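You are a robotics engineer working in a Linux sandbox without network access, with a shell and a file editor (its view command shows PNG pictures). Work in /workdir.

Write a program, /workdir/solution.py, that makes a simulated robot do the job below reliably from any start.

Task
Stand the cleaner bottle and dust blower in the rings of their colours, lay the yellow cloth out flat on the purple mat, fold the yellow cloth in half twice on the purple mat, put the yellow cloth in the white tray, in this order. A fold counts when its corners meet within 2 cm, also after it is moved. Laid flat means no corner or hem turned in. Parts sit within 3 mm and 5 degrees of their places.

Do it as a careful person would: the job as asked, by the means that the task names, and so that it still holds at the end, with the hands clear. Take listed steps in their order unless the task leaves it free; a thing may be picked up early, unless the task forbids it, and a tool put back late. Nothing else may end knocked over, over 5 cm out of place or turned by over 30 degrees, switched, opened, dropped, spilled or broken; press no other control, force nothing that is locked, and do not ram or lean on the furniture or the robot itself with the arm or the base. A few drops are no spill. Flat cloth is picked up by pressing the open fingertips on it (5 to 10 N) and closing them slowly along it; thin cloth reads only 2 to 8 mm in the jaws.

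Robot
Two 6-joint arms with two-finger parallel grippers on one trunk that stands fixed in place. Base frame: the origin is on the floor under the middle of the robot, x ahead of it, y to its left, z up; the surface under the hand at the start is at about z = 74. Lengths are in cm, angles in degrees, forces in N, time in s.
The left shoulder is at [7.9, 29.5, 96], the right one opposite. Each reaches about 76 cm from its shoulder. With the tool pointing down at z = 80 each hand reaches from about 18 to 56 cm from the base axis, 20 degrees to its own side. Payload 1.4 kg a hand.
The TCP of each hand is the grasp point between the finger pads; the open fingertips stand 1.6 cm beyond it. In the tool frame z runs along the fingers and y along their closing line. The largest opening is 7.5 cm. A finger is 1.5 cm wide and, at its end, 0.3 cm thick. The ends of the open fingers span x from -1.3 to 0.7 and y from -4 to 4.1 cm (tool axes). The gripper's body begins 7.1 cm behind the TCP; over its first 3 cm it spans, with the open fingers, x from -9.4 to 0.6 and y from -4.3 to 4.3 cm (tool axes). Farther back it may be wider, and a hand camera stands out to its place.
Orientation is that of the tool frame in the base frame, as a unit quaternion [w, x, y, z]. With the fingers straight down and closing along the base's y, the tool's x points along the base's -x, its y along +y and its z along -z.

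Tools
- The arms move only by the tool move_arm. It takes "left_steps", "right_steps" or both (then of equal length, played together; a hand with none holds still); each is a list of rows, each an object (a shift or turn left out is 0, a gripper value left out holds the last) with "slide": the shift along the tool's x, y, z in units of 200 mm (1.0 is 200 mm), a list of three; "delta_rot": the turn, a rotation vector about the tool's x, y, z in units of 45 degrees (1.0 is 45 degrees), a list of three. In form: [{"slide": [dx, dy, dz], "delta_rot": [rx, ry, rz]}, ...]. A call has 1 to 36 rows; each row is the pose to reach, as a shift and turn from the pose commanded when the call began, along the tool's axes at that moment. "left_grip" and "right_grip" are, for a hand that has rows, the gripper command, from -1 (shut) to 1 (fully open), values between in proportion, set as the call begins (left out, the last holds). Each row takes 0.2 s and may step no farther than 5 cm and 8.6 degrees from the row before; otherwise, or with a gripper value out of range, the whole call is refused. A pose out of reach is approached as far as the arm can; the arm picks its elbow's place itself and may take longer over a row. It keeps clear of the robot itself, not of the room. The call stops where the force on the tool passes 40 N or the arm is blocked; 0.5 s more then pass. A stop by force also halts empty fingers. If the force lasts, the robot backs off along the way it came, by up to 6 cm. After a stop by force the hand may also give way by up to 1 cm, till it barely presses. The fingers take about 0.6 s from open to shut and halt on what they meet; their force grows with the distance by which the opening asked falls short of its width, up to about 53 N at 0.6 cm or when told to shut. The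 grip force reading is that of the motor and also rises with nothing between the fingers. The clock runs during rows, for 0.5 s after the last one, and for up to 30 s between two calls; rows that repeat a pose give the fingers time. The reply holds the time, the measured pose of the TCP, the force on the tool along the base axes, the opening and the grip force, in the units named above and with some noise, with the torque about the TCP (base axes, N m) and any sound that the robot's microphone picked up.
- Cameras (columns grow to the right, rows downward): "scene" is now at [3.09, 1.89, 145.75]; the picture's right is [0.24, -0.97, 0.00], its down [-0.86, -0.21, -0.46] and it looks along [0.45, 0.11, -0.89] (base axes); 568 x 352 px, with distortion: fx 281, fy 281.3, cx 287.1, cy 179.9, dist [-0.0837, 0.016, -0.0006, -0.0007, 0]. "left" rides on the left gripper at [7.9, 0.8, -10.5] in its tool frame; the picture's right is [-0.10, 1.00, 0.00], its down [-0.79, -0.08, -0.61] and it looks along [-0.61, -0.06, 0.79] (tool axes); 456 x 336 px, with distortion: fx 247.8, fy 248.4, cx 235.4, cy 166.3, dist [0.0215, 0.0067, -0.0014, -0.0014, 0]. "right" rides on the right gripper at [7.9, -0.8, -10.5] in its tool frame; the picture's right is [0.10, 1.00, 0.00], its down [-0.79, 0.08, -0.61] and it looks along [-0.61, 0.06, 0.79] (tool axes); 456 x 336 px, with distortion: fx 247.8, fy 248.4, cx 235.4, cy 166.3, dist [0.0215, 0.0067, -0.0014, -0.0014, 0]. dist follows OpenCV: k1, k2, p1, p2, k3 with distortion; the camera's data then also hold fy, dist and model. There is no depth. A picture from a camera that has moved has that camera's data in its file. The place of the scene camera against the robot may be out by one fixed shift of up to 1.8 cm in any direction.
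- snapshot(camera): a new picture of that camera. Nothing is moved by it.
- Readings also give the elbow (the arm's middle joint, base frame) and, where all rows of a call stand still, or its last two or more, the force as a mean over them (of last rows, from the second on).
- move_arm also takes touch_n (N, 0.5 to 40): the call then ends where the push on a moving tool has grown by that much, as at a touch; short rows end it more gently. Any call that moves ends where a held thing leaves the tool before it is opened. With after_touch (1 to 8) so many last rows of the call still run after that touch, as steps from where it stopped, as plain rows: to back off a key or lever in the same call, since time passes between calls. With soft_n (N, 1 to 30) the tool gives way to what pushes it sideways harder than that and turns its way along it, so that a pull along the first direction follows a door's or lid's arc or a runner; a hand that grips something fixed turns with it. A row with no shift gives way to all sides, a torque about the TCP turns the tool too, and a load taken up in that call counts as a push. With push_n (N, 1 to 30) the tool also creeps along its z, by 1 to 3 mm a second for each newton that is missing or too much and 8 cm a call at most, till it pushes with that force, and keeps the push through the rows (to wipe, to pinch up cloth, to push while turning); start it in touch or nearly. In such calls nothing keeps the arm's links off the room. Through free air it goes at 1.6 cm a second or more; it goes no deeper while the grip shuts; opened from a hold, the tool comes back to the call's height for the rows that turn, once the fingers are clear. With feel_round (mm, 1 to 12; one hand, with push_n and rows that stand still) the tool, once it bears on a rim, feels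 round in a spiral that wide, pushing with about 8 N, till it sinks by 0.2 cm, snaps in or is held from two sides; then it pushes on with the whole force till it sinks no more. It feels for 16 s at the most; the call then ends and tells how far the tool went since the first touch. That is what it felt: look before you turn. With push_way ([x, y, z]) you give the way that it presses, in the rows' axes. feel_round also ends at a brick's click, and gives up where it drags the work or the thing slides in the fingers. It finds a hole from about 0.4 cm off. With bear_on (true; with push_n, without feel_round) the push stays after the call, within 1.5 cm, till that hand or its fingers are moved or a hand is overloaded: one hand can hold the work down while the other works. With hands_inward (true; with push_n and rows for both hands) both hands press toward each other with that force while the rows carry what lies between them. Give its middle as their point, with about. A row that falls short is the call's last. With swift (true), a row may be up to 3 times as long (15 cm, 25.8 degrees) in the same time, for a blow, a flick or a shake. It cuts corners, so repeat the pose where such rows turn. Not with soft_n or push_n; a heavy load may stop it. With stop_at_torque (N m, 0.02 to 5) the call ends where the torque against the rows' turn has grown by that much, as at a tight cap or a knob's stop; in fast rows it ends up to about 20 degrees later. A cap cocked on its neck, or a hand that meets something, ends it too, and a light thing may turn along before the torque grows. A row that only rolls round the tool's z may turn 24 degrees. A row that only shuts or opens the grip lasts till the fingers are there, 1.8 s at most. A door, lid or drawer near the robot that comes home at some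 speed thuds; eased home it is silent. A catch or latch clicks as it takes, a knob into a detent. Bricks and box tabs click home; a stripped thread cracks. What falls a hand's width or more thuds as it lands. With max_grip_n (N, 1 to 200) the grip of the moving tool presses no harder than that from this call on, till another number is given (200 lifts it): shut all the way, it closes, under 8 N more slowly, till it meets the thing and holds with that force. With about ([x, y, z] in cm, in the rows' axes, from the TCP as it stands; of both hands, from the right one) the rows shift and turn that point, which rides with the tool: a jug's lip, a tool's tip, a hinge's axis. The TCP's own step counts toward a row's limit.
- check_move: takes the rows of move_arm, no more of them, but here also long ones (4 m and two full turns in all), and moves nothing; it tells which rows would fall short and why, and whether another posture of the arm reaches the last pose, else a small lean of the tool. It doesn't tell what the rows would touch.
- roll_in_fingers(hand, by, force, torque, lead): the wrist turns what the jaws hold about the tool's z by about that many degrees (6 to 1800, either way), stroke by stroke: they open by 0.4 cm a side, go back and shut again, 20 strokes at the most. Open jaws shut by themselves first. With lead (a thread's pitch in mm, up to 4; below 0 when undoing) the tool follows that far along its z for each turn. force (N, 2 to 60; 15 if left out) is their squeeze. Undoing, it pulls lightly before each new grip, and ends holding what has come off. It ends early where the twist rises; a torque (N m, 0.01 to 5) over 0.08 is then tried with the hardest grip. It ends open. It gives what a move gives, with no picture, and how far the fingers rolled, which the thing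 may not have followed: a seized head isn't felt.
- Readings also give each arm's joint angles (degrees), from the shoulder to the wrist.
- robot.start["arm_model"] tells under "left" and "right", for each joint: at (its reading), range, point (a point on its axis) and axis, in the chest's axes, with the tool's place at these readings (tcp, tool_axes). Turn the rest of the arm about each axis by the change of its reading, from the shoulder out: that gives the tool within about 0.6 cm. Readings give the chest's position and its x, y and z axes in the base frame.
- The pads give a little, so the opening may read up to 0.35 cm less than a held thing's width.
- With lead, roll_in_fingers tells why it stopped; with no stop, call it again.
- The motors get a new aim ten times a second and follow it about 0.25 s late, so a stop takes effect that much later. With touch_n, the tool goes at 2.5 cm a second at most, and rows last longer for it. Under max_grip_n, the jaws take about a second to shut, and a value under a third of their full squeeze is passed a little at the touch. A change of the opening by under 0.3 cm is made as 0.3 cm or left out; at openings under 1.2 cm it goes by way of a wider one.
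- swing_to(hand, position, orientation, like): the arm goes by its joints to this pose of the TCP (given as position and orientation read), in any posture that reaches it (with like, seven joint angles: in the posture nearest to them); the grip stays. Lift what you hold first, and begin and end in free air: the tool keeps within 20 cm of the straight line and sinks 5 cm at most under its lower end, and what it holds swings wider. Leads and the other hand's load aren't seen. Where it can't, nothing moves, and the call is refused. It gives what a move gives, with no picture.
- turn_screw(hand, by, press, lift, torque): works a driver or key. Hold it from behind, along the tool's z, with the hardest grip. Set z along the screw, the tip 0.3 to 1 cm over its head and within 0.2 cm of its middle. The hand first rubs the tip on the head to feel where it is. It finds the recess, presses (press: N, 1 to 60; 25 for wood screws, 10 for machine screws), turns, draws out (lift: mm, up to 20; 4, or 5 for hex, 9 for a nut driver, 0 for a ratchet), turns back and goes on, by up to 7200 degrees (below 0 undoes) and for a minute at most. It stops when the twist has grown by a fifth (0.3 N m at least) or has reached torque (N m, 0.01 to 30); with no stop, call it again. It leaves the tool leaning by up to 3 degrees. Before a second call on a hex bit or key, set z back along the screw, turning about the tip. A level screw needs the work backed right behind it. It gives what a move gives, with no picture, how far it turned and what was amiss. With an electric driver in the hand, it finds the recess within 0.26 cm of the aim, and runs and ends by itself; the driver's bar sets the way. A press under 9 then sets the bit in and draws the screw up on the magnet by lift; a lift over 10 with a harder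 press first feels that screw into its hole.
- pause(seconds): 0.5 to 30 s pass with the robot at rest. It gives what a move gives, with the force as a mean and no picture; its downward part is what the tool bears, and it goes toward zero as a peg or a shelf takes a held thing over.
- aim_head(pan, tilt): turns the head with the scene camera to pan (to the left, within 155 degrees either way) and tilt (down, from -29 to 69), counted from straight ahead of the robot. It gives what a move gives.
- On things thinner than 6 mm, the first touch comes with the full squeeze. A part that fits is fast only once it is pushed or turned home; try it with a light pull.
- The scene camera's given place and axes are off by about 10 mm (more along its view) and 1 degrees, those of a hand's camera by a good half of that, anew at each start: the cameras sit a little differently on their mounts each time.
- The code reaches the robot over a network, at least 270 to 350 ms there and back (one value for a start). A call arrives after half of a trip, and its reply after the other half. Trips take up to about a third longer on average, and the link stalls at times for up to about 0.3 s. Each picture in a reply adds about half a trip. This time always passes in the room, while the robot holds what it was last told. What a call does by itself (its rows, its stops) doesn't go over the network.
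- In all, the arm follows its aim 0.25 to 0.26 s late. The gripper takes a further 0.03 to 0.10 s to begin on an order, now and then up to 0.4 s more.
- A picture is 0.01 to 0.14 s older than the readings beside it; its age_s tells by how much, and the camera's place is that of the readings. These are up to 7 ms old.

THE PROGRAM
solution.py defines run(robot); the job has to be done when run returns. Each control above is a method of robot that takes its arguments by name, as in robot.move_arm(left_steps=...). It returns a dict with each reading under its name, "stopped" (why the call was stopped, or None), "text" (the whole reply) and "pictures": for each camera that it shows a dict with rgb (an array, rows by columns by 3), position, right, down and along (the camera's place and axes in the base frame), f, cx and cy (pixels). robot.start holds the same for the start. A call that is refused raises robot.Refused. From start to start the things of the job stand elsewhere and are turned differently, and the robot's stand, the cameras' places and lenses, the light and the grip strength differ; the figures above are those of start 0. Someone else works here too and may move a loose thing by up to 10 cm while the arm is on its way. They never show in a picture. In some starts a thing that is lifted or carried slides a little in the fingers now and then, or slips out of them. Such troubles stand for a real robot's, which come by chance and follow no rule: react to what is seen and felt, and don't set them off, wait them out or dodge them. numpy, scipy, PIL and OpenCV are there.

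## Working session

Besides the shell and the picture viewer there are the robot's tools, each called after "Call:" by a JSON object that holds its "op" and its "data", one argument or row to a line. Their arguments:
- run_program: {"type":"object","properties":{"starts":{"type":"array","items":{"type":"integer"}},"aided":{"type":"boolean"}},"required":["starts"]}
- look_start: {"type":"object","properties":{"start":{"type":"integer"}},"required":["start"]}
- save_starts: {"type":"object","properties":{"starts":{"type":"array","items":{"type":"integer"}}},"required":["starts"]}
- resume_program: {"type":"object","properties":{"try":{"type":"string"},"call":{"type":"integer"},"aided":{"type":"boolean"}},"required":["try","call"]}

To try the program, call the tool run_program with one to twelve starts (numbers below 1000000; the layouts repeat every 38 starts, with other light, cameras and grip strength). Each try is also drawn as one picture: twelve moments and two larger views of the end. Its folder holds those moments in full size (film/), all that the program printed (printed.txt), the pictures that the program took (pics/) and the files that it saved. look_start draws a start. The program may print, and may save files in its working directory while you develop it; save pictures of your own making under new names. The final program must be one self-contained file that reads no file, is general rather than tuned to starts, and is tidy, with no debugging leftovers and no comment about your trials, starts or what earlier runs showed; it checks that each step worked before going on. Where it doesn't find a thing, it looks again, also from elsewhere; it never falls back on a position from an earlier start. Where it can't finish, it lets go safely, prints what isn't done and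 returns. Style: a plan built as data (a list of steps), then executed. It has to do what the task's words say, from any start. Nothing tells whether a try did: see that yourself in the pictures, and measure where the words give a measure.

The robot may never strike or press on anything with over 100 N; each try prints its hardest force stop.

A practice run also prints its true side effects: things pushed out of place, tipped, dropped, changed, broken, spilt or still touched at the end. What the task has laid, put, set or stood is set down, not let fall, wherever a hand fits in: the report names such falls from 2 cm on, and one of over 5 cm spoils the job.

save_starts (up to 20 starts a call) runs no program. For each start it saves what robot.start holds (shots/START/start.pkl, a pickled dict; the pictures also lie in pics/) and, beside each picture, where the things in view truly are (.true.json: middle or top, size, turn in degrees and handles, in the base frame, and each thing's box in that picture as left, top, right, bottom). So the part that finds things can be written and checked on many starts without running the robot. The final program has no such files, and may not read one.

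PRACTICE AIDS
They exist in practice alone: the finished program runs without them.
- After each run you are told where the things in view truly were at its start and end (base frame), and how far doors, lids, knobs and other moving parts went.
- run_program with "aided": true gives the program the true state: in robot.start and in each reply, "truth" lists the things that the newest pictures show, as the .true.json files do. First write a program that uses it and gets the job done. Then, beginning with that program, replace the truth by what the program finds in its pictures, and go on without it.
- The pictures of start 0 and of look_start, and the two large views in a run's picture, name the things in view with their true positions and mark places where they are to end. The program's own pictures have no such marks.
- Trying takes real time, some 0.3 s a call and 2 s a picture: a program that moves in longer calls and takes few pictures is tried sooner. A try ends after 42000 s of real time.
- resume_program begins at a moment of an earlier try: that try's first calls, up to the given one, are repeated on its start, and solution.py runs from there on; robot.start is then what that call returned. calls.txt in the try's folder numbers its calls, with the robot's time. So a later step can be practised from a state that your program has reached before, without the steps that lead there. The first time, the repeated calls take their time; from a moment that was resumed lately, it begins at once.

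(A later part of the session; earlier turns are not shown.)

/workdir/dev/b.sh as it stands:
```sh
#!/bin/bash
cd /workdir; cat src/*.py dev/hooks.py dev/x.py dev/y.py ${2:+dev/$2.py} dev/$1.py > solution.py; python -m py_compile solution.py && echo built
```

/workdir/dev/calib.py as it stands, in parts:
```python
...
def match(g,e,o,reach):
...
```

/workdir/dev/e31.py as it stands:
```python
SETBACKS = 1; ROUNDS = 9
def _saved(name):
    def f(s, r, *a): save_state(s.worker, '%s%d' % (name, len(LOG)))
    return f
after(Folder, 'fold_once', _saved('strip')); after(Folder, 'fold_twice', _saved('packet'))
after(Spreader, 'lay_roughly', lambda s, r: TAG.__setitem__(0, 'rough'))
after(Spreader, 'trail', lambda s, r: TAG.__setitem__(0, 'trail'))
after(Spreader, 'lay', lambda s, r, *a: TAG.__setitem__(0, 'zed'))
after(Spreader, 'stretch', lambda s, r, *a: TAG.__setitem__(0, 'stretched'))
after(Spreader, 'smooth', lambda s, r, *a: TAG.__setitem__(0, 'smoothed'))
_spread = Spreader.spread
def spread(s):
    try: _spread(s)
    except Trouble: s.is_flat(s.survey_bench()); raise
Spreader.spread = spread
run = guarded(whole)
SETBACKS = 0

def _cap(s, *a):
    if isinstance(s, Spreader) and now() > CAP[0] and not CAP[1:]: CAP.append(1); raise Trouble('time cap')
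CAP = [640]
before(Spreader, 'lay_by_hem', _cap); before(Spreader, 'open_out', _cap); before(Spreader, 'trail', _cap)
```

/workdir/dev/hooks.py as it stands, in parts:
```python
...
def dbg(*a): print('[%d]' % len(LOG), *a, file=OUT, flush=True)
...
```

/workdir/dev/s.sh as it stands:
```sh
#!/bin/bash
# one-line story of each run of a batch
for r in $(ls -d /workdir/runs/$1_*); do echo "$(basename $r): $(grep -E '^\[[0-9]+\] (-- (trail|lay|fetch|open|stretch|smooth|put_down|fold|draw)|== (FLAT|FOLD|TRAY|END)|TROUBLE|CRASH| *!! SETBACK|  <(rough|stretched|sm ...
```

View /workdir/view/a.png

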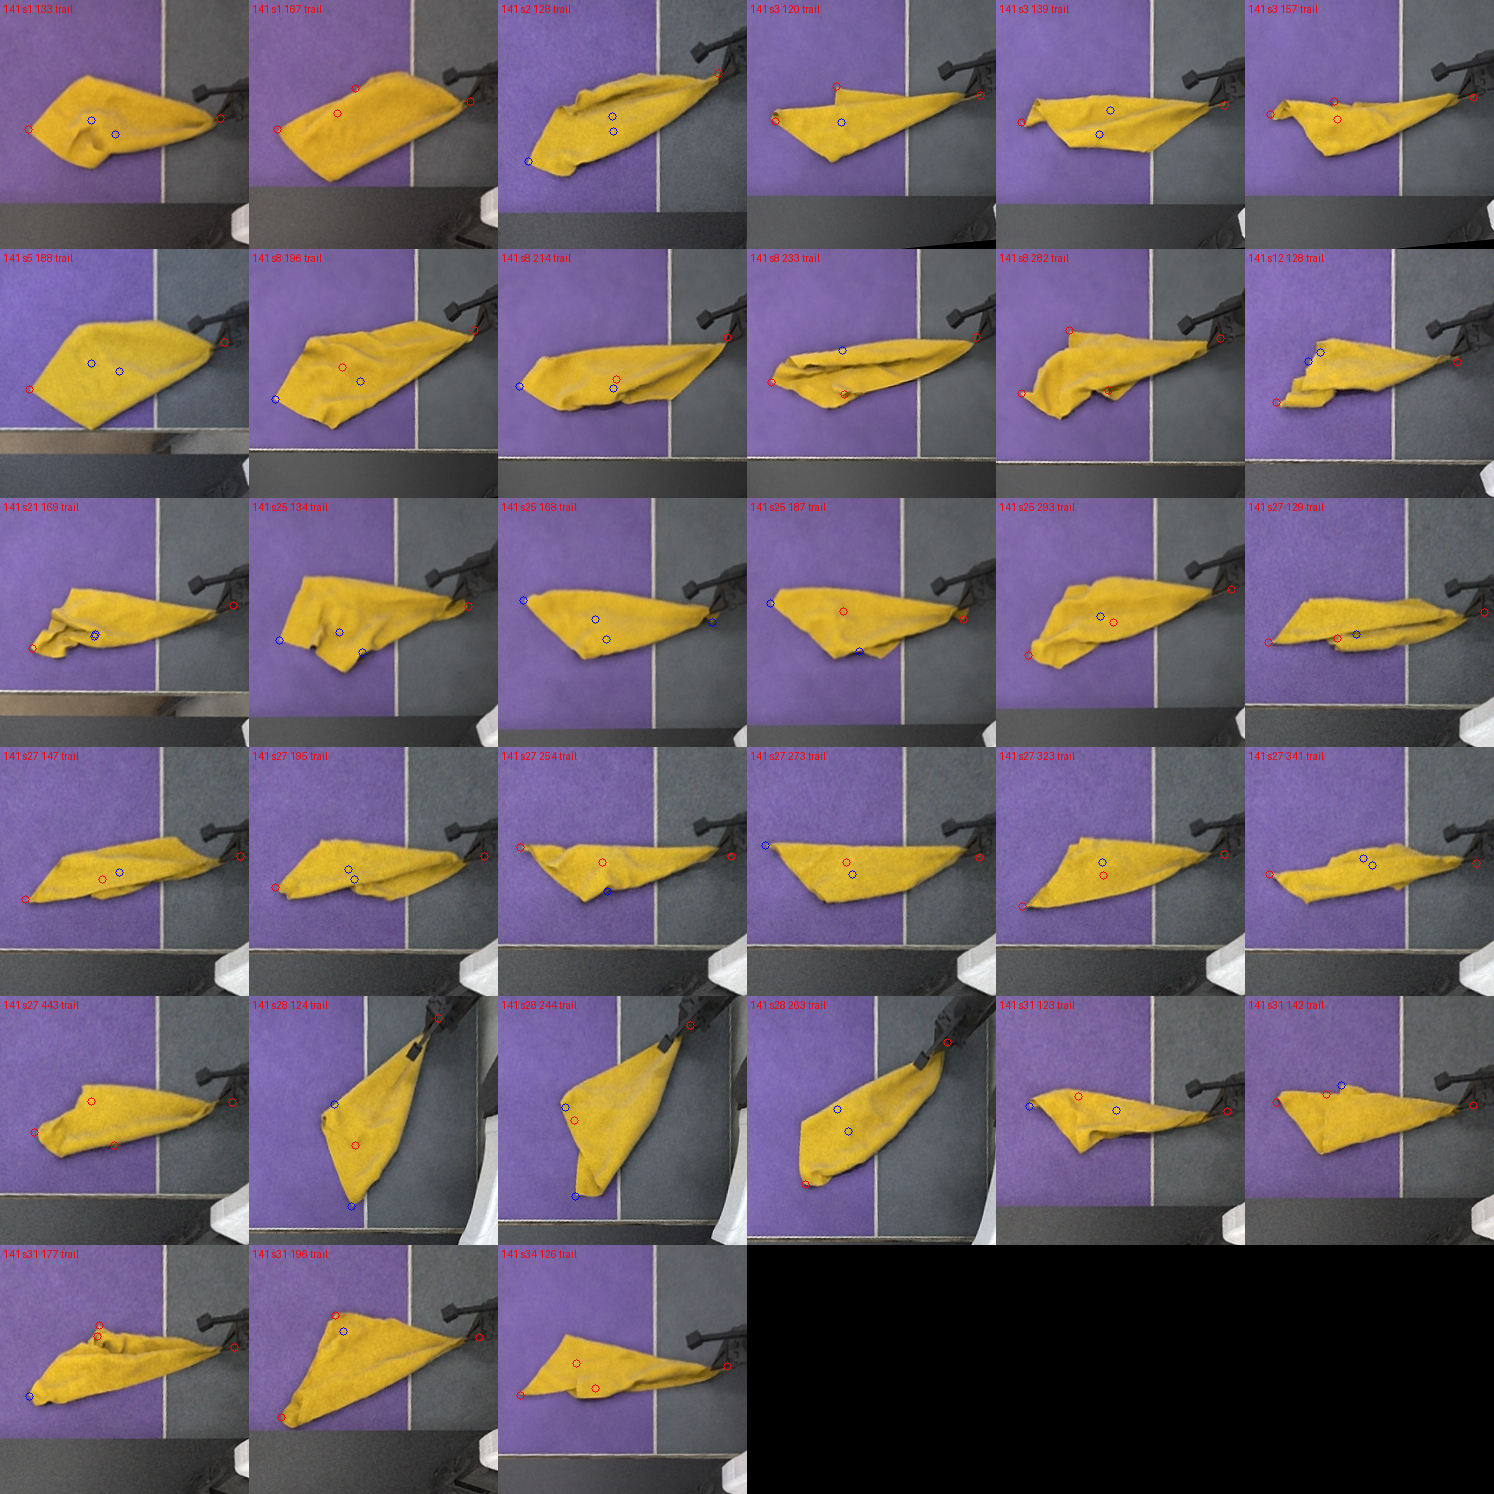

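```bash
cd /workdir && python - <<'EOF'
import pickle,re,numpy as np
for s in (1,5,34,21,27):
    D=pickle.load(open(f'runs/141_start{s}/log.pkl','rb')); L=D['log']; c=np.cumsum([l[3] for l in L])
    out=[]
    for l in open(f'runs/141_start{s}/dbg.txt'):
        m=re.match(r'\[(\d+)\] (-- locate cleaner|== stood dust|-- lay \(|== FLAT|-- fold_twice|-- draw|== END).*t=(\d+)',l)
        if m: out.append('%s sim %s real %.0fm'%(m.group(2),m.group(3),c[int(m.group(1))-1]/60))
    print(s,' | '.join(out))
EOF
```

```text
1 -- locate cleaner sim 70 real 1m | == stood dust sim 173 real 3m | -- lay ( sim 494 real 26m | == FLAT sim 638 real 31m | -- fold_twice sim 771 real 36m | -- draw sim 878 real 44m | == END sim 945 real 47m
5 -- locate cleaner sim 69 real 1m | -- locate cleaner sim 106 real 1m | == stood dust sim 244 real 4m | -- lay ( sim 431 real 17m | == FLAT sim 526 real 22m | == END sim 665 real 27m
34 -- locate cleaner sim 70 real 1m | == stood dust sim 171 real 2m | -- lay ( sim 349 real 15m | == FLAT sim 416 real 19m | -- fold_twice sim 589 real 26m | -- draw sim 669 real 32m | == END sim 740 real 36m
21 -- locate cleaner sim 70 real 1m | == stood dust sim 190 real 3m | -- lay ( sim 448 real 20m | == FLAT sim 513 real 24m | -- fold_twice sim 683 real 30m | -- draw sim 788 real 38m | == END sim 862 real 41m
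27 -- locate cleaner sim 68 real 1m | == stood dust sim 166 real 2m | -- lay ( sim 1245 real 77m | == END sim 1469 real 83m
```

```bash
cd /workdir && sed -i 's/CAP = \[640\]/CAP = [590]/' dev/e31.py && bash dev/b.sh e31 z && mkdir -p old/v14 && cp src/*.py old/v14/
```

```text
built
```

Call:
{"op": "run_program", "data": {
  "starts": [0,4,6,7,9,11,13,17,19,29,30,35],
  "aided": true
}}

```text
start 0: the program ran to its end; ended at 739 s after 375 calls; force stops 0; side effects: none; picture: runs/144_start0/film.png
truly, at the start (base frame, cm): blue screen cleaner bottle middle [42.9, 16.1, 81.2], turned -69.0 degrees; red dust blower middle [60.9, 7.5, 80.4], turned 2.0 degrees; yellow cloth middle [43.9, -23.8, 75.8], its own corners [[37.6, -19.3, 74.1], [36.0, -30.8, 74.1], [51.3, -24.1, 74.1], [43.5, -15.6, 74.5]], 25% lying open; purple mat top [54.6, 8.6, 74.0], turned -90.0 degrees; white tray top [36.8, 46.9, 74.4], turned -90.0 degrees; white tray middle [40.6, 46.9, 75.8], turned -90.0 degrees
truly, at the end (base frame, cm): blue screen cleaner bottle middle [52.9, 51.9, 81.6], turned -23.0 degrees; red dust blower middle [53.0, 41.8, 80.8], turned 39.0 degrees; yellow cloth middle [37.6, 46.5, 75.1], its own corners [[29.6, 35.8, 74.5], [32.0, 39.5, 74.5], [28.7, 39.9, 74.5], [29.9, 37.5, 74.7]], 27% lying open; purple mat top [54.6, 8.6, 74.0], turned -90.0 degrees; white tray top [36.8, 46.9, 74.4], turned -90.0 degrees; white tray middle [40.6, 46.9, 75.8], turned -90.0 degrees; disk holder middle [37.6, 74.8, 75.6], turned -90.0 degrees
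Stopped: the yellow cloth does not lie folded in the tray. Not done: put the yellow cloth in the tray.

start 4: the program ran to its end; ended at 600 s after 245 calls; force stops 0; side effects: none; picture: runs/144_start4/film.png
truly, at the start (base frame, cm): blue screen cleaner bottle middle [49.1, 24.4, 81.2], turned 36.0 degrees; red dust blower middle [50.1, 7.2, 80.4], turned 51.0 degrees; yellow cloth middle [43.5, -26.6, 75.7], its own corners [[40.3, -21.2, 74.1], [33.9, -28.8, 74.3], [50.4, -29.6, 74.1], [47.3, -19.0, 74.1]], 27% lying open; purple mat top [54.6, 8.6, 74.0], turned -90.0 degrees; white tray top [36.8, 46.9, 74.4], turned -90.0 degrees; white tray middle [40.6, 46.9, 75.8], turned -90.0 degrees; red-taped hard disk middle [37.6, 74.8, 79.6], turned -90.0 degrees; disk holder middle [37.6, 74.8, 75.6], turned -90.0 degrees
truly, at the end (base frame, cm): blue screen cleaner bottle middle [52.9, 51.9, 81.6], turned 69.0 degrees; red dust blower middle [52.9, 42.0, 80.8], turned 93.0 degrees; yellow cloth middle [60.2, 10.1, 74.8], its own corners [[52.5, 30.7, 75.0], [56.7, 15.3, 74.6], [57.0, -14.4, 75.0], [55.2, 17.3, 74.4]], 29% lying open; purple mat top [54.6, 8.6, 74.0], turned -90.0 degrees; white tray top [36.8, 46.9, 74.4], turned -90.0 degrees; white tray middle [40.6, 46.9, 75.8], turned -90.0 degrees; disk holder middle [37.6, 74.8, 75.6], turned -90.0 degrees
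Stopped: time cap. Not done: lay the yellow cloth flat on the mat; fold the yellow cloth in half; fold the yellow cloth in half again; put the yellow cloth in the tray.

start 6: the program ran to its end; ended at 609 s after 253 calls; force stops 0; side effects: none; picture: runs/144_start6/film.png
truly, at the start (base frame, cm): blue screen cleaner bottle middle [49.2, 10.1, 81.2], turned 89.0 degrees; red dust blower middle [37.9, 0.4, 80.4], turned 87.0 degrees; yellow cloth middle [39.1, -34.7, 75.8], its own corners [[34.4, -30.3, 74.1], [31.2, -40.1, 74.1], [46.5, -34.6, 74.1], [38.6, -27.0, 74.7]], 25% lying open; purple mat top [49.6, -1.4, 74.0], turned -90.0 degrees; white tray top [31.8, 36.9, 74.4], turned -90.0 degrees; white tray middle [35.6, 36.9, 75.8], turned -90.0 degrees; red-taped hard disk middle [32.6, 64.8, 79.6], turned -90.0 degrees; disk holder middle [32.6, 64.8, 75.6], turned -90.0 degrees; hard disk middle [32.6, 78.2, 80.4], turned -90.0 degrees; blue hold-down bar middle [32.6, 84.8, 86.1], turned -90.0 degrees; disk dock middle [32.6, 84.8, 80.7], turned -90.0 degrees
truly, at the end (base frame, cm): blue screen cleaner bottle middle [48.0, 41.8, 81.6], turned 130.0 degrees; red dust blower middle [48.0, 32.1, 80.8], turned 179.0 degrees; yellow cloth middle [49.9, -1.3, 74.5], its own corners [[55.7, 12.7, 74.2], [61.3, -19.3, 75.9], [37.1, -6.6, 74.1], [37.6, 15.4, 76.3]], 68% lying open; purple mat top [49.6, -1.4, 74.0], turned -90.0 degrees; white tray top [31.8, 36.9, 74.4], turned -90.0 degrees; white tray middle [35.6, 36.9, 75.8], turned -90.0 degrees; red-taped hard disk middle [32.6, 64.8, 79.6], turned -90.0 degrees; disk holder middle [32.6, 64.8, 75.6], turned -90.0 degrees; hard disk middle [32.6, 78.2, 80.4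], turned -90.0 degrees
Stopped: time cap. Not done: lay the yellow cloth flat on the mat; fold the yellow cloth in half; fold the yellow cloth in half again; put the yellow cloth in the tray.

start 7: the program ran to its end; ended at 819 s after 400 calls; force stops 0; side effects: none; picture: runs/144_start7/film.png
truly, at the start (base frame, cm): blue screen cleaner bottle middle [50.0, 16.2, 81.2], turned -26.0 degrees; red dust blower middle [31.4, 22.7, 80.4], turned 3.0 degrees; yellow cloth middle [47.6, -32.1, 75.9], its own corners [[46.0, -26.2, 74.1], [38.4, -33.7, 74.1], [53.2, -36.9, 74.1], [50.0, -25.2, 74.6]], 25% lying open; purple mat top [49.6, 3.6, 74.0], turned -90.0 degrees; white tray top [31.8, 41.9, 74.4], turned -90.0 degrees; white tray middle [35.6, 41.9, 75.8], turned -90.0 degrees; red-taped hard disk middle [32.6, 69.8, 79.6], turned -90.0 degrees; disk holder middle [32.6, 69.8, 75.6], turned -90.0 degrees; hard disk middle [32.6, 83.2, 80.4], turned -90.0 degrees
truly, at the end (base frame, cm): blue screen cleaner bottle middle [47.9, 47.0, 81.6], turned 14.0 degrees; red dust blower middle [48.0, 37.1, 80.8], turned 75.0 degrees; yellow cloth middle [43.8, 6.0, 74.2], its own corners [[51.1, -12.1, 74.1], [24.6, 11.8, 74.1], [25.3, 11.2, 74.3], [52.5, -11.2, 74.2]], 52% lying open; purple mat top [49.6, 3.6, 74.0], turned -90.0 degrees; white tray top [31.8, 41.9, 74.4], turned -90.0 degrees; white tray middle [35.6, 41.9, 75.8], turned -90.0 degrees; red-taped hard disk middle [32.6, 69.8, 79.6], turned -90.0 degrees; disk holder middle [32.6, 69.8, 75.6], turned -90.0 degrees
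Stopped: the yellow cloth is not where it was seen. Not done: fold the yellow cloth in half again; put the yellow cloth in the tray.

start 9: the program ran to its end; ended at 769 s after 392 calls; force stops 0; side effects: none; picture: runs/144_start9/film.png
truly, at the start (base frame, cm): blue screen cleaner bottle middle [41.1, 13.7, 81.2], turned -42.0 degrees; red dust blower middle [38.4, 1.0, 80.4], turned -60.0 degrees; yellow cloth middle [43.7, -37.0, 76.0], its own corners [[39.2, -33.6, 74.1], [36.5, -43.1, 74.1], [51.5, -36.6, 74.1], [42.5, -29.6, 76.3]], 24% lying open; purple mat top [49.6, 3.6, 74.0], turned -90.0 degrees; white tray top [31.8, 41.9, 74.4], turned -90.0 degrees; white tray middle [35.6, 41.9, 75.8], turned -90.0 degrees; red-taped hard disk middle [32.6, 69.8, 79.6], turned -90.0 degrees; disk holder middle [32.6, 69.8, 75.6], turned -90.0 degrees; hard disk middle [32.6, 83.2, 80.4], turned -90.0 degrees
truly, at the end (base frame, cm): blue screen cleaner bottle middle [48.0, 46.9, 81.6], turned 4.0 degrees; red dust blower middle [47.9, 37.0, 80.8], turned -9.0 degrees; yellow cloth middle [31.7, 41.0, 74.9], its own corners [[21.4, 35.3, 75.8], [22.5, 35.5, 76.5], [22.1, 34.1, 74.5], [23.4, 31.6, 74.5]], 27% lying open; purple mat top [49.6, 3.6, 74.0], turned -90.0 degrees; white tray top [31.8, 41.9, 74.4], turned -90.0 degrees; white tray middle [35.6, 41.9, 75.8], turned -90.0 degrees; red-taped hard disk middle [32.6, 69.8, 79.6], turned -90.0 degrees; disk holder middle [32.6, 69.8, 75.6], turned -90.0 degrees
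Stopped: the yellow cloth does not lie folded in the tray. Not done: put the yellow cloth in the tray.

start 11: the program ran to its end; ended at 701 s after 348 calls; force stops 0; side effects: none; picture: runs/144_start11/film.png
truly, at the start (base frame, cm): blue screen cleaner bottle middle [43.2, -5.4, 81.2], turned 118.0 degrees; red dust blower middle [47.1, 7.5, 80.4], turned 110.0 degrees; yellow cloth middle [51.2, -30.3, 75.8], its own corners [[46.8, -26.7, 74.1], [43.6, -37.5, 74.9], [58.3, -29.8, 74.1], [52.0, -20.6, 74.1]], 28% lying open; purple mat top [59.6, 3.6, 74.0], turned -90.0 degrees; white tray top [41.8, 41.9, 74.4], turned -90.0 degrees; white tray middle [45.6, 41.9, 75.8], turned -90.0 degrees; red-taped hard disk middle [42.6, 69.8, 79.6], turned -90.0 degrees; disk holder middle [42.6, 69.8, 75.6], turned -90.0 degrees; hard disk middle [42.6, 83.2, 80.4], turned -90.0 degrees
truly, at the end (base frame, cm): blue screen cleaner bottle middle [58.1, 47.0, 81.6], turned 176.0 degrees; red dust blower middle [57.9, 37.0, 80.8], turned 147.0 degrees; yellow cloth middle [48.1, 2.0, 75.0], its own corners [[57.7, -5.2, 74.7], [50.3, -9.8, 74.1], [46.2, -10.5, 74.1], [56.0, -4.5, 74.1]], 29% lying open; purple mat top [59.6, 3.6, 74.0], turned -90.0 degrees; white tray top [41.8, 41.9, 74.4], turned -90.0 degrees; white tray middle [45.6, 41.9, 75.8], turned -90.0 degrees; red-taped hard disk middle [42.6, 69.8, 79.6], turned -90.0 degrees; disk holder middle [42.6, 69.8, 75.6], turned -90.0 degrees
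Stopped: the yellow cloth does not lie folded twice on the mat. Not done: fold the yellow cloth in half again; put the yellow cloth in the tray.

start 13: the program ran to its end; ended at 833 s after 415 calls; force stops 0; side effects: none; picture: runs/144_start13/film.png
truly, at the start (base frame, cm): blue screen cleaner bottle middle [42.1, 4.7, 81.2], turned -74.0 degrees; red dust blower middle [52.4, 14.5, 80.4], turned 80.0 degrees; yellow cloth middle [39.1, -29.8, 75.9], its own corners [[33.8, -26.7, 74.1], [32.7, -36.9, 74.1], [44.0, -30.2, 74.1], [38.2, -20.1, 74.1]], 26% lying open; purple mat top [54.6, 8.6, 74.0], turned -90.0 degrees; white tray top [36.8, 46.9, 74.4], turned -90.0 degrees; white tray middle [40.6, 46.9, 75.8], turned -90.0 degrees
truly, at the end (base frame, cm): blue screen cleaner bottle middle [53.0, 52.0, 81.6], turned -14.0 degrees; red dust blower middle [53.1, 41.9, 80.8], turned 113.0 degrees; yellow cloth middle [38.2, 47.7, 74.8], its own corners [[30.8, 37.7, 74.9], [29.8, 41.5, 76.1], [29.4, 39.7, 74.5], [31.0, 37.8, 74.5]], 26% lying open; purple mat top [54.6, 8.6, 74.0], turned -90.0 degrees; white tray top [36.8, 46.9, 74.4], turned -90.0 degrees; white tray middle [40.6, 46.9, 75.8], turned -90.0 degrees; red-taped hard disk middle [37.6, 74.8, 79.6], turned -90.0 degrees; disk holder middle [37.6, 74.8, 75.6], turned -90.0 degrees

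start 17: the program ran to its end; ended at 652 s after 323 calls; force stops 0; side effects: none; picture: runs/144_start17/film.png
truly, at the start (base frame, cm): blue screen cleaner bottle middle [48.7, -5.1, 81.2], turned -162.0 degrees; red dust blower middle [48.8, 9.2, 80.4], turned 52.0 degrees; yellow cloth middle [52.7, -32.6, 75.7], its own corners [[50.0, -27.2, 74.1], [43.7, -36.0, 74.3], [59.5, -34.9, 74.1], [55.4, -25.3, 74.1]], 26% lying open; purple mat top [54.6, 3.6, 74.0], turned -90.0 degrees; white tray top [36.8, 41.9, 74.4], turned -90.0 degrees; white tray middle [40.6, 41.9, 75.8], turned -90.0 degrees; red-taped hard disk middle [37.6, 69.8, 79.6], turned -90.0 degrees; disk holder middle [37.6, 69.8, 75.6], turned -90.0 degrees; hard disk middle [37.6, 83.2, 80.4], turned -90.0 degrees
truly, at the end (base frame, cm): blue screen cleaner bottle middle [53.0, 47.0, 81.6], turned -102.0 degrees; red dust blower middle [52.8, 37.0, 80.8], turned 86.0 degrees; yellow cloth middle [37.3, 41.4, 74.8], its own corners [[28.5, 33.8, 74.8], [28.7, 33.1, 74.6], [28.4, 33.4, 74.5], [28.6, 35.2, 74.9]], 27% lying open; purple mat top [54.6, 3.6, 74.0], turned -90.0 degrees; white tray top [36.8, 41.9, 74.4], turned -90.0 degrees; white tray middle [40.6, 41.9, 75.8], turned -90.0 degrees; red-taped hard disk middle [37.6, 69.8, 79.6], turned -90.0 degrees; disk holder middle [37.6, 69.8, 75.6], turned -90.0 degrees

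start 19: the program ran to its end; ended at 733 s after 353 calls; force stops 0; side effects: none; picture: runs/144_start19/film.png
truly, at the start (base frame, cm): blue screen cleaner bottle middle [38.4, 24.7, 81.2], turned -97.0 degrees; red dust blower middle [31.0, 6.6, 80.4], turned -94.0 degrees; yellow cloth middle [48.4, -26.4, 75.9], its own corners [[44.4, -21.8, 74.1], [38.3, -30.5, 75.1], [56.9, -28.7, 74.1], [51.8, -18.6, 74.1]], 25% lying open; purple mat top [49.6, 8.6, 74.0], turned -90.0 degrees; white tray top [31.8, 46.9, 74.4], turned -90.0 degrees; white tray middle [35.6, 46.9, 75.8], turned -90.0 degrees
truly, at the end (base frame, cm): blue screen cleaner bottle middle [48.1, 52.0, 81.6], turned -59.0 degrees; red dust blower middle [47.8, 42.0, 80.8], turned 1.0 degrees; yellow cloth middle [51.3, 3.2, 74.8], its own corners [[56.7, -6.9, 74.1], [59.6, 1.5, 74.1], [49.2, -9.9, 74.3], [49.2, -9.8, 74.6]], 33% lying open; purple mat top [49.6, 8.6, 74.0], turned -90.0 degrees; white tray top [31.8, 46.9, 74.4], turned -90.0 degrees; white tray middle [35.6, 46.9, 75.8], turned -90.0 degrees
Stopped: the yellow cloth does not lie folded twice on the mat. Not done: fold the yellow cloth in half again; put the yellow cloth in the tray.

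start 29: the program ran to its end; ended at 586 s after 281 calls; force stops 0; side effects: none; picture: runs/144_start29/film.png
truly, at the start (base frame, cm): blue screen cleaner bottle middle [32.9, 4.7, 81.2], turned -147.0 degrees; red dust blower middle [34.7, 12.7, 80.4], turned 177.0 degrees; yellow cloth middle [46.1, -38.2, 76.1], its own corners [[44.4, -33.8, 74.1], [36.7, -37.9, 74.5], [49.3, -43.1, 74.7], [50.0, -32.0, 75.2]], 22% lying open; purple mat top [49.6, -1.4, 74.0], turned -90.0 degrees; white tray top [31.8, 36.9, 74.4], turned -90.0 degrees; white tray middle [35.6, 36.9, 75.8], turned -90.0 degrees
truly, at the end (base frame, cm): blue screen cleaner bottle middle [48.1, 42.0, 81.6], turned -46.0 degrees; red dust blower middle [48.1, 31.9, 80.8], turned -149.0 degrees; yellow cloth middle [43.1, 6.0, 74.2], its own corners [[50.5, -12.4, 74.1], [50.7, -11.4, 74.9], [24.4, 11.6, 74.3], [24.6, 11.7, 74.1]], 51% lying open; purple mat top [49.6, -1.4, 74.0], turned -90.0 degrees; white tray top [31.8, 36.9, 74.4], turned -90.0 degrees; white tray middle [35.6, 36.9, 75.8], turned -90.0 degrees; red-taped hard disk middle [32.6, 64.8, 79.6], turned -90.0 degrees; disk holder middle [32.6, 64.8, 75.6], turned -90.0 degrees
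Stopped: the yellow cloth does not lie folded on the mat. Not done: fold the yellow cloth in half; fold the yellow cloth in half again; put the yellow cloth in the tray.

start 30: the program ran to its end; ended at 771 s after 378 calls; force stops 0; side effects: none; picture: runs/144_start30/film.png
truly, at the start (base frame, cm): blue screen cleaner bottle middle [55.0, -0.1, 81.2], turned -155.0 degrees; red dust blower middle [35.8, -9.2, 80.4], turned -31.0 degrees; yellow cloth middle [49.3, -45.5, 75.9], its own corners [[44.4, -42.4, 74.1], [43.2, -53.0, 74.2], [59.3, -44.5, 74.1], [49.0, -36.8, 74.1]], 25% lying open; purple mat top [54.6, -6.4, 74.0], turned -90.0 degrees; white tray top [36.8, 31.9, 74.4], turned -90.0 degrees; red-taped hard disk middle [37.6, 59.8, 79.6], turned -90.0 degrees; white tray middle [40.6, 31.9, 75.8], turned -90.0 degrees; disk holder middle [37.6, 59.8, 75.6], turned -90.0 degrees; hard disk middle [37.6, 73.2, 80.4], turned -90.0 degrees; hard disk middle [37.6, 77.0, 80.4], turned -90.0 degrees; blue hold-down bar middle [37.6, 79.8, 86.1], turned -90.0 degrees
truly, at the end (base frame, cm): blue screen cleaner bottle middle [53.2, 36.9, 81.6], turned -113.0 degrees; red dust blower middle [52.9, 27.0, 80.8], turned 49.0 degrees; yellow cloth middle [38.4, 33.2, 74.8], its own corners [[30.0, 24.8, 74.6], [29.5, 24.5, 74.8], [29.6, 25.2, 75.5], [29.4, 26.2, 74.5]], 26% lying open; purple mat top [54.6, -6.4, 74.0], turned -90.0 degrees; white tray top [36.8, 31.9, 74.4], turned -90.0 degrees; red-taped hard disk middle [37.6, 59.8, 79.6], turned -90.0 degrees; disk holder middle [37.6, 59.8, 75.6], turned -90.0 degrees; white tray middle [40.6, 31.9, 75.8], turned -90.0 degrees; hard disk middle [37.6, 73.2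, 80.4], turned -90.0 degrees; blue hold-down bar middle [37.6, 79.8, 86.1], turned -90.0 degrees

start 35: the program ran to its end; ended at 727 s after 363 calls; force stops 0; side effects: none; picture: runs/144_start35/film.png
truly, at the start (base frame, cm): blue screen cleaner bottle middle [52.4, 9.3, 81.2], turned -15.0 degrees; red dust blower middle [35.1, 18.1, 80.4], turned -107.0 degrees; yellow cloth middle [39.3, -31.7, 75.9], its own corners [[35.3, -27.1, 74.1], [30.4, -36.8, 75.2], [48.9, -32.6, 74.1], [40.7, -22.7, 74.1]], 25% lying open; purple mat top [54.6, 3.6, 74.0], turned -90.0 degrees; white tray top [36.8, 41.9, 74.4], turned -90.0 degrees; white tray middle [40.6, 41.9, 75.8], turned -90.0 degrees
truly, at the end (base frame, cm): blue screen cleaner bottle middle [53.1, 46.8, 81.6], turned 29.0 degrees; red dust blower middle [53.0, 36.9, 80.8], turned -75.0 degrees; yellow cloth middle [46.6, 1.5, 74.6], its own corners [[50.9, -11.6, 74.3], [49.4, -8.5, 74.1], [46.9, -8.5, 74.1], [49.2, -11.0, 74.1]], 28% lying open; purple mat top [54.6, 3.6, 74.0], turned -90.0 degrees; white tray top [36.8, 41.9, 74.4], turned -90.0 degrees; white tray middle [40.6, 41.9, 75.8], turned -90.0 degrees; red-taped hard disk middle [37.6, 69.8, 79.6], turned -90.0 degrees; disk holder middle [37.6, 69.8, 75.6], turned -90.0 degrees
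Stopped: the yellow cloth does not lie folded twice on the mat. Not done: fold the yellow cloth in half again; put the yellow cloth in the tray.
```

```bash
cd /workdir; bash dev/s.sh 144 420; for s in 0 9 11 13 19 35; do echo "=== s$s"; awk '/-- fold_twice/{p=1} p' runs/144_start$s/dbg.txt | grep -E ">> |notch|middle|hem miss|apart|SETBACK|lying|scooped|pressed left" | grep -v "pinched right\|>> drawn" | cut -c1-190; done
```

```text
144_start0: OPEN T T R =0.87@138 Z-[8.00F] s30 =0.99@183 s21 =0.99@203 == FLAT fold_once fold_twice draw_into_tray == TRAY False max 4.41 (-0.6 -0.3 0.7) (-2.2 -1.0 0.5) (2.2 -0.8 0.5) (0.6 2.1 0.5) !!does not lie folded in the tray draw_into_tray<g<run<run put_down == END 
144_start11: OPEN T T R =0.80@139 Z-[8.00F] s30 =0.67@184 s21 =0.67@204 s30 =0.99@223 == FLAT fold_once fold_twice !!does not lie folded twice on the mat lying<lying<lying<fold_twice put_down == END 
144_start13: OPEN T T R =0.77@148 Z-[8.00F] s30 =0.81@192 s23 =0.83@213 s01 =0.98@235 == FLAT fold_once fold_twice draw_into_tray == TRAY True max 4.21 (1.6 1.7 2.1) (-0.9 -1.3 0.9) (-0.1 1.0 0.5) (-0.7 -1.4 0.5) == END 
144_start17: OPEN T T R =0.69@135 Z-[8.00F] s30 =0.98@177 == FLAT fold_once fold_twice draw_into_tray == TRAY True max 2.12 (1.1 0.7 0.9) (-0.1 -0.0 0.8) (-0.5 -0.6 0.6) (-0.5 -0.1 0.5) == END 
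144_start19: OPEN T T R =0.70@138 Z-[8.00F] s30 =0.70@182 s21 =0.95@200 s23 =1.00@222 == FLAT fold_once fold_twice !!does not lie folded twice on the mat lying<lying<lying<fold_twice put_down == END 
144_start29: OPEN T T R =0.65@140 R =0.84@155 Z-[8.00F] s30 =0.96@199 s01 =1.00@220 == FLAT fold_once !!does not lie folded on the mat lying<lying<lying<match_hems put_down == END 
144_start30: OPEN T T R =0.77@159 Z-[8.00F] s30 =1.00@206 == FLAT fold_once fold_twice draw_into_tray == TRAY True max 1.73 (0.0 0.0 1.5) (-0.6 -0.3 0.8) (-0.1 -0.5 0.6) (0.7 0.8 0.5) == END 
144_start35: OPEN T T R =0.84@138 Z-[8.00F] s30 =0.82@183 s23 =0.95@204 s01 =0.98@224 == FLAT fold_once fold_twice !!does not lie folded twice on the mat lying<lying<lying<fold_twice put_down == END 
144_start4: OPEN T T R =0.34@141 T R =0.47@160 T R =0.34@179 T T R =0.29@213 T R =0.29@232 OPEN == END 
144_start6: OPEN T T T T R =0.65@176 R =0.67@191 R =0.50@213 T R =0.71@232 R =0.67@247 == END 
144_start7: OPEN T T R =0.74@206 Z-[8.00F] s30 =0.77@251 s21 =0.89@270 s01 =0.99@293 s21 =1.00@311 == FLAT fold_once fold_twice !!is not where it was seen edge_offset<middle_of<g<press_spine put_down == END 
144_start9: OPEN T T R =0.67@135 Z-[8.00F] s30 =0.88@180 s23 =0.97@200 == FLAT fold_once fold_twice draw_into_tray == TRAY False max 4.47 (1.2 0.7 2.5) (0.4 1.5 1.8) (-0.2 0.2 0.5) (-1.5 -2.3 0.5) !!does not lie folded in the tray draw_into_tray<g<run<run put_down == END 
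=== s0
[271]    lying folded ang [110. 100.  99. 103.] tipsides [17.  35.6 17.1 35.4] sides [17.9 36.1 17.5 36. ] ragged 0.5 blunt [0.8 0.3 0.1 0.5] mid [41.9  1.1] yaw 48
[271] >> strip L [-0.23 -0.34] R [1.43 0.36] lens T 34.9 B 35.5 z [0.4 0.4 0.3 0.3]
[273]    middle left along 0.06 in -0.14 true along -0.10
[278]    pressed left off [ 0.1  -0.12] h 0.32
[280]    middle right along 0.32 in -0.11 true along 0.19
[287]    notch 1.13 sides [1.22 1.06]
[289]    hem miss 1.04 
[296]    notch -0.10 sides [-0.08 -0.28]
[298]    hem miss -0.28 PUSH
[306]    hem miss -0.28 
[313]    notch 2.33 sides [0.2  0.12]
[319] >> tented L [0.02 0.28] R [ 1.2  -0.14] lens T 31.3 B 30.9 z [0.4 0.2 0.3 0.1]
[332] >> pinched left L [0.01 0.14] R [ 1.13 -0.05] lens T 29.2 B 29.0 z [0.4 0.2 0.3 0.1]
[335]    apart told 14.10 is 14.40 left [47.63 10.76  0.55] gap 0.25 right [37.64  0.39  1.13] gap 0.67
[336]    apart told 15.70 is 14.96 left [63.07 -1.41 20.95] gap 0.25 right [ 54.31 -13.54  21.37] gap 0.66
[337] >> carried max 3.44 (-0.0 0.0 8.4) (1.7 -2.1 8.6) (3.0 -0.6 6.8) (3.0 -1.5 8.5)
[338]    apart told 15.70 is 15.16 left [45.57 11.52  1.33] gap 0.25 right [36.21 -0.41  1.74] gap 0.66
[339] >> carried max 3.81 (-0.0 0.0 0.1) (0.8 -3.0 0.2) (3.2 -0.0 0.1) (1.9 -1.5 0.3)
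[344]    lying folded twice ang [ 98. 111. 115. 105.] tipsides [16.8 17.  15.9 17.1] sides [18.1 17.5 17.3 18.2] ragged 1.0 blunt [0.3 1.  1.1 0.9] mid [46.2 -2.6] yaw 141
[344] >> PACKET max 3.71 (-0.0 0.0 0.1) (0.9 -2.9 0.2) (3.2 -0.0 0.1) (2.0 -1.4 0.2)
[345]    lying folded twice ang [ 97. 111. 114. 105.] tipsides [16.8 17.  15.9 17.1] sides [18.1 17.5 17.3 18.2] ragged 1.0 blunt [0.2 1.  1.1 0.9] mid [46.2 -2.6] yaw 141
[345] >> PACKET max 3.71 (-0.0 0.0 0.1) (0.9 -2.9 0.2) (3.2 -0.0 0.1) (2.0 -1.4 0.2)
[350]    pressed left off [-0.17 -0.06] h 1.23
[353]    scooped gap 0.23 tips in 3.1 h 0.7
[354] >> scooped max 3.71 (-0.0 0.0 0.1) (0.7 -3.0 0.2) (3.2 -0.2 0.1) (1.9 -1.5 0.2)
[369] >> TRAY max 4.41 (-0.0 0.0 0.5) (0.4 -3.3 0.5) (4.1 -0.9 0.5) (2.4 -1.2 0.7)
[372]   !! SETBACK the yellow cloth does not lie folded in the tray draw_into_tray<g<run<run
=== s9
[305]    lying folded ang [138. 120. 107. 113.] tipsides [16.9 35.2 16.5 35.2] sides [17.8 36.3 17.6 37.1] ragged 1.1 blunt [1.5 0.7 0.7 0.7] mid [42.9  4.6] yaw 49
[305] >> strip L [-0.17 -1.48] R [ 1.56 -1.03] lens T 34.8 B 35.2 z [1.1 1.1 1.7 0.9]
[307]    middle left along 0.27 in 0.02 true along 0.68
[312]    pressed left off [ 0.2  -0.07] h -0.05
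[314]    middle right along 0.14 in 0.43 true along -0.13
[321]    notch 1.26 sides [1.42 1.08]
[323]    hem miss 1.15 
[330]    notch 1.46 sides [ 0.03 -0.29]
[336] >> tented L [-0.14 -1.34] R [ 1.56 -1.28] lens T 31.4 B 31.4 z [1.1 1.2 1.7 0.7]
[349] >> pinched left L [-0.34 -1.26] R [ 1.58 -1.  ] lens T 30.7 B 30.9 z [1.1 1.1 1.7 1. ]
[352]    apart told 12.75 is 12.45 left [47.5  10.46  0.27] gap 0.22 right [39.71  0.75  1.92] gap 0.42
[353]    apart told 14.35 is 13.41 left [62.55 -0.8  21.43] gap 0.22 right [ 55.42 -12.15  21.89] gap 0.42
[354] >> carried max 4.82 (-0.0 0.0 5.1) (-0.3 -1.8 3.8) (2.6 0.6 6.6) (4.1 -1.1 5.8)
[355]    apart told 14.35 is 13.21 left [44.68 11.96  1.38] gap 0.22 right [37.38  0.95  2.04] gap 0.42
[356] >> carried max 4.11 (-0.0 0.0 0.1) (2.3 -1.7 0.1) (-0.6 0.9 1.3) (0.2 -0.6 2.2)
[361]    lying folded twice ang [ 98. 109. 105. 131.] tipsides [17.  17.1 18.7 16.4] sides [17.6 18.1 19.2 18.6] ragged 1.5 blunt [0.1 0.5 0.6 2.2] mid [47.1  1.4] yaw 150
[361] >> PACKET max 4.08 (-0.0 0.0 0.1) (2.3 -1.7 0.1) (-0.6 0.9 1.2) (0.2 -0.5 2.2)
[362]    lying folded twice ang [ 99. 109. 105. 130.] tipsides [17.  17.1 18.7 16.4] sides [17.6 18.1 19.2 18.6] ragged 1.5 blunt [0.1 0.5 0.6 2.2] mid [47.1  1.4] yaw 150
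[362] >> PACKET max 4.08 (-0.0 0.0 0.1) (2.3 -1.7 0.1) (-0.6 0.9 1.2) (0.2 -0.5 2.2)
[367]    pressed left off [-0.02 -0.06] h 0.94
[370]    scooped gap 0.2 tips in 3.3 h 0.8
[371] >> scooped max 4.00 (-0.0 0.0 0.1) (2.4 -1.6 0.1) (-0.6 0.8 1.2) (0.2 -0.6 2.2)
[386] >> TRAY max 4.47 (-0.0 0.0 0.5) (2.5 -1.3 0.5) (-1.2 0.7 1.8) (-1.4 -0.4 2.5)
[389]   !! SETBACK the yellow cloth does not lie folded in the tray draw_into_tray<g<run<run
=== s11
[292]    lying folded ang [112.  98. 104.  97.] tipsides [17.  35.6 17.3 35.3] sides [17.7 36.2 17.9 36. ] ragged 0.6 blunt [0.9 0.1 0.5 0.4] mid [45.9  5.1] yaw 50
[292] >> strip L [ 0.38 -0.47] R [0.45 0.24] lens T 35.3 B 36.0 z [0.8 0.1 0.3 0.1]
[294]    middle left along -0.21 in -0.27 true along 0.15
[299]    pressed left off [ 0.   -0.12] h -0.25
[301]    middle right along 0.45 in 0.06 true along 0.06
[308]    notch 0.99 sides [1.03 0.79]
[310]    hem miss 0.81 
[317]    notch 0.66 sides [ 0.18 -0.22]
[323] >> tented L [0.58 0.08] R [ 0.55 -0.2 ] lens T 31.8 B 31.6 z [0.8 0.1 0.2 0.1]
[336] >> pinched left L [-0.37 -1.45] R [ 0.83 -0.23] lens T 30.6 B 31.8 z [0.6 0.1 0.2 0.1]
[339]    apart told 14.52 is 14.25 left [51.06 12.09  0.16] gap 0.28 right [42.35  0.82  2.1 ] gap 0.28
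[340]    apart told 16.12 is 15.00 left [63.06  0.07 21.05] gap 0.28 right [ 55.02 -12.6   21.9 ] gap 0.28
[341] >> carried max 10.76 (-0.0 0.0 6.9) (-1.5 -8.1 0.9) (0.9 -8.5 0.3) (0.7 -3.0 5.2)
[342]    apart told 16.12 is 14.70 left [44.93 12.61  1.45] gap 0.28 right [36.86  0.32  2.04] gap 0.28
[343] >> carried max 12.59 (-0.0 0.0 0.1) (4.6 -10.5 0.1) (6.3 -10.9 0.8) (3.0 -2.9 0.1)
[348]    lying folded twice ang [ 89. 109. 114. 120.] tipsides [18.6 18.  17.6 17.8] sides [19.2 18.8 19.3 21. ] ragged 2.7 blunt [0.6 0.5 1.3 2.5] mid [47.2  1.5] yaw 143
[348]   !! SETBACK the yellow cloth does not lie folded twice on the mat lying<lying<lying<fold_twice
[348] >> PACKET max 12.68 (-0.0 0.0 0.1) (4.6 -10.5 0.1) (6.4 -10.9 0.7) (3.0 -2.9 0.1)
=== s13
[303]    lying folded ang [115.  92. 100.  99.] tipsides [17.3 35.7 17.5 35.1] sides [17.8 35.8 18.  36.2] ragged 0.6 blunt [1.  0.1 0.4 0.3] mid [42.1  0.5] yaw 50
[303] >> strip L [ 0.49 -0.9 ] R [ 1.1  -0.38] lens T 35.3 B 35.8 z [0.7 0.1 1.3 0.3]
[305]    middle left along 0.28 in 0.13 true along 0.45
[310]    pressed left off [0.05 0.05] h 0.24
[312]    middle right along 0.24 in 0.05 true along 0.01
[319]    notch 0.68 sides [0.62 0.45]
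[321]    hem miss 0.44 
[328]    notch 1.07 sides [1.13 0.92]
[330]    hem miss 0.93 
[337]    notch -0.51 sides [-0.37 -0.63]
[339]    hem miss -0.60 
[346]    notch 1.01 sides [0.97 0.75]
[348]    hem miss 0.76 
[355]    notch 0.38 sides [-0.32 -0.5 ]
[361] >> tented L [ 0.34 -1.02] R [ 0.96 -0.37] lens T 31.1 B 31.8 z [0.7 0.1 1.3 0.1]
[374] >> pinched left L [ 0.07 -1.78] R [0.78 1.71] lens T 28.5 B 32.0 z [0.6 0.1 1.3 0.2]
[377]    apart told 13.64 is 13.88 left [47.04 10.71  1.44] gap 0.26 right [38.35 -0.12  1.59] gap 0.40
[378]    apart told 15.24 is 15.07 left [62.9  -0.51 21.37] gap 0.26 right [ 54.78 -13.21  21.69] gap 0.40
[379] >> carried max 6.64 (-0.0 0.0 8.2) (4.3 -0.5 4.9) (5.0 -1.2 4.9) (6.5 -0.8 9.1)
[380]    apart told 15.24 is 14.60 left [44.73 12.12  1.34] gap 0.26 right [36.78 -0.12  1.74] gap 0.40
[381] >> carried max 4.66 (-0.0 0.0 0.1) (3.6 -1.8 0.1) (3.9 -1.5 0.5) (-0.5 -0.7 1.8)
[386]    lying folded twice ang [ 81. 106. 118. 102.] tipsides [18.6 17.9 17.5 16.1] sides [17.9 18.6 19.  17.7] ragged 1.3 blunt [0.1 0.7 1.2 1.3] mid [46.3 -2.9] yaw 142
[386] >> PACKET max 4.66 (-0.0 0.0 0.2) (3.7 -1.9 0.1) (3.9 -1.5 0.5) (-0.5 -0.7 1.8)
[387]    lying folded twice ang [ 81. 106. 118. 101.] tipsides [18.6 17.9 17.5 16.1] sides [17.9 18.6 19.  17.7] ragged 1.3 blunt [0.1 0.7 1.2 1.3] mid [46.2 -2.9] yaw 142
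[387] >> PACKET max 4.66 (-0.0 0.0 0.2) (3.7 -1.9 0.1) (3.9 -1.5 0.5) (-0.5 -0.7 1.8)
[392]    pressed left off [ 0.11 -0.25] h 1.37
[395]    scooped gap 0.33 tips in 3.3 h 1.0
[396] >> scooped max 4.69 (-0.0 0.0 0.1) (3.7 -1.9 0.1) (3.9 -1.7 0.5) (-0.5 -0.6 1.8)
[411] >> TRAY max 4.21 (-0.0 0.0 0.5) (1.9 -1.5 0.5) (2.0 -1.3 0.9) (-1.8 -0.4 2.1)
=== s19
[306]    lying folded ang [111. 110.  99. 102.] tipsides [17.1 35.1 17.1 35.3] sides [17.6 36.  17.7 35.6] ragged 0.4 blunt [0.7 0.5 0.3 0.4] mid [43.  1.] yaw 50
[306] >> strip L [ 0.38 -0.46] R [ 0.69 -0.21] lens T 35.4 B 35.7 z [0.5 0.5 1.  0.1]
[308]    middle left along -0.28 in 0.13 true along -0.01
[313]    pressed left off [ 0.17 -0.17] h -0.02
[315]    middle right along 0.34 in -0.09 true along 0.22
[322]    notch 2.12 sides [1.05 0.96]
[328] >> tented L [ 0.4  -0.32] R [ 0.81 -0.49] lens T 34.5 B 34.3 z [0.5 0.6 0.9 0.1]
[341] >> pinched left L [-0.13 -1.05] R [0.06 1.13] lens T 32.5 B 34.7 z [0.4 0.7 0.9 0.1]
[344]    apart told 15.07 is 15.03 left [47.68 11.35  0.26] gap 0.23 right [38.03 -0.18  1.46] gap 0.15
[345]    apart told 16.67 is 16.02 left [63.47  0.53 20.94] gap 0.23 right [ 54.43 -12.7   21.84] gap 0.15
[346] >> carried max 16.86 (-0.0 0.0 5.5) (-4.8 -15.3 0.4) (0.1 -6.2 0.6) (0.5 -0.3 5.9)
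[347]    apart told 16.67 is 15.99 left [45.83 13.08  1.27] gap 0.23 right [36.38  0.19  1.94] gap 0.15
[348] >> carried max 15.51 (-0.0 0.0 0.3) (1.9 -15.4 0.1) (4.4 -6.8 0.1) (-0.1 -0.1 0.6)
[353]    lying folded twice ang [105. 123. 102. 104.] tipsides [18.4 17.3 16.8 23.6] sides [21.4 17.2 17.1 25.2] ragged 3.9 blunt [2.3 0.2 0.6 0.3] mid [49. -1.] yaw 137
[353]   !! SETBACK the yellow cloth does not lie folded twice on the mat lying<lying<lying<fold_twice
[353] >> PACKET max 15.43 (-0.0 0.0 0.3) (2.0 -15.3 0.1) (4.4 -6.8 0.1) (-0.1 -0.1 0.6)
=== s35
[307]    lying folded ang [102.  91. 112. 101.] tipsides [17.3 35.5 16.1 35.3] sides [17.8 35.7 17.3 35.8] ragged 0.6 blunt [0.4 0.1 0.9 0.5] mid [42.5  5.2] yaw 53
[307] >> strip L [0.46 0.22] R [-0.2  1.1] lens T 34.7 B 35.6 z [0.4 0.4 0.2 0.1]
[309]    middle left along -0.06 in -0.06 true along -0.66
[314]    pressed left off [ 0.23 -0.12] h 0.27
[316]    middle right along 0.17 in 0.08 true along 0.19
[323]    notch 1.06 sides [0.86 0.64]
[325]    hem miss 0.65 
[332]    notch 1.24 sides [0.38 0.68]
[338] >> tented L [0.5 0.5] R [-0.01  0.86] lens T 33.1 B 33.5 z [0.3 0.2 0.2 0.1]
[351] >> pinched left L [ 0.18 -0.24] R [-0.44  1.92] lens T 30.3 B 32.5 z [0.3 0.2 0.1 0.2]
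[354]    apart told 13.41 is 12.96 left [46.82 11.08  0.57] gap 0.19 right [38.59  1.07  2.12] gap 0.35
[355]    apart told 15.01 is 13.67 left [62.95 -1.08 21.08] gap 0.19 right [ 54.94 -12.16  22.2 ] gap 0.35
[356] >> carried max 4.52 (-0.0 0.0 7.4) (-0.1 0.2 6.6) (1.8 -1.1 3.4) (1.6 -0.8 5.2)
[357]    apart told 15.01 is 13.67 left [45.26 11.78  1.3 ] gap 0.19 right [36.77  1.06  2.12] gap 0.32
[358] >> carried max 4.99 (-0.0 0.0 0.1) (2.0 -1.4 0.1) (5.0 0.3 0.3) (3.3 0.6 0.1)
[363]    lying folded twice ang [ 88. 119. 110. 108.] tipsides [18.6 17.  19.4 16.7] sides [19.  18.3 20.1 17.7] ragged 0.9 blunt [0.2 1.2 0.7 0.6] mid [47.4  1.2] yaw 145
[363]   !! SETBACK the yellow cloth does not lie folded twice on the mat lying<lying<lying<fold_twice
[363] >> PACKET max 5.06 (-0.0 0.0 0.1) (2.0 -1.4 0.1) (5.1 0.2 0.3) (3.3 0.7 0.1)
```

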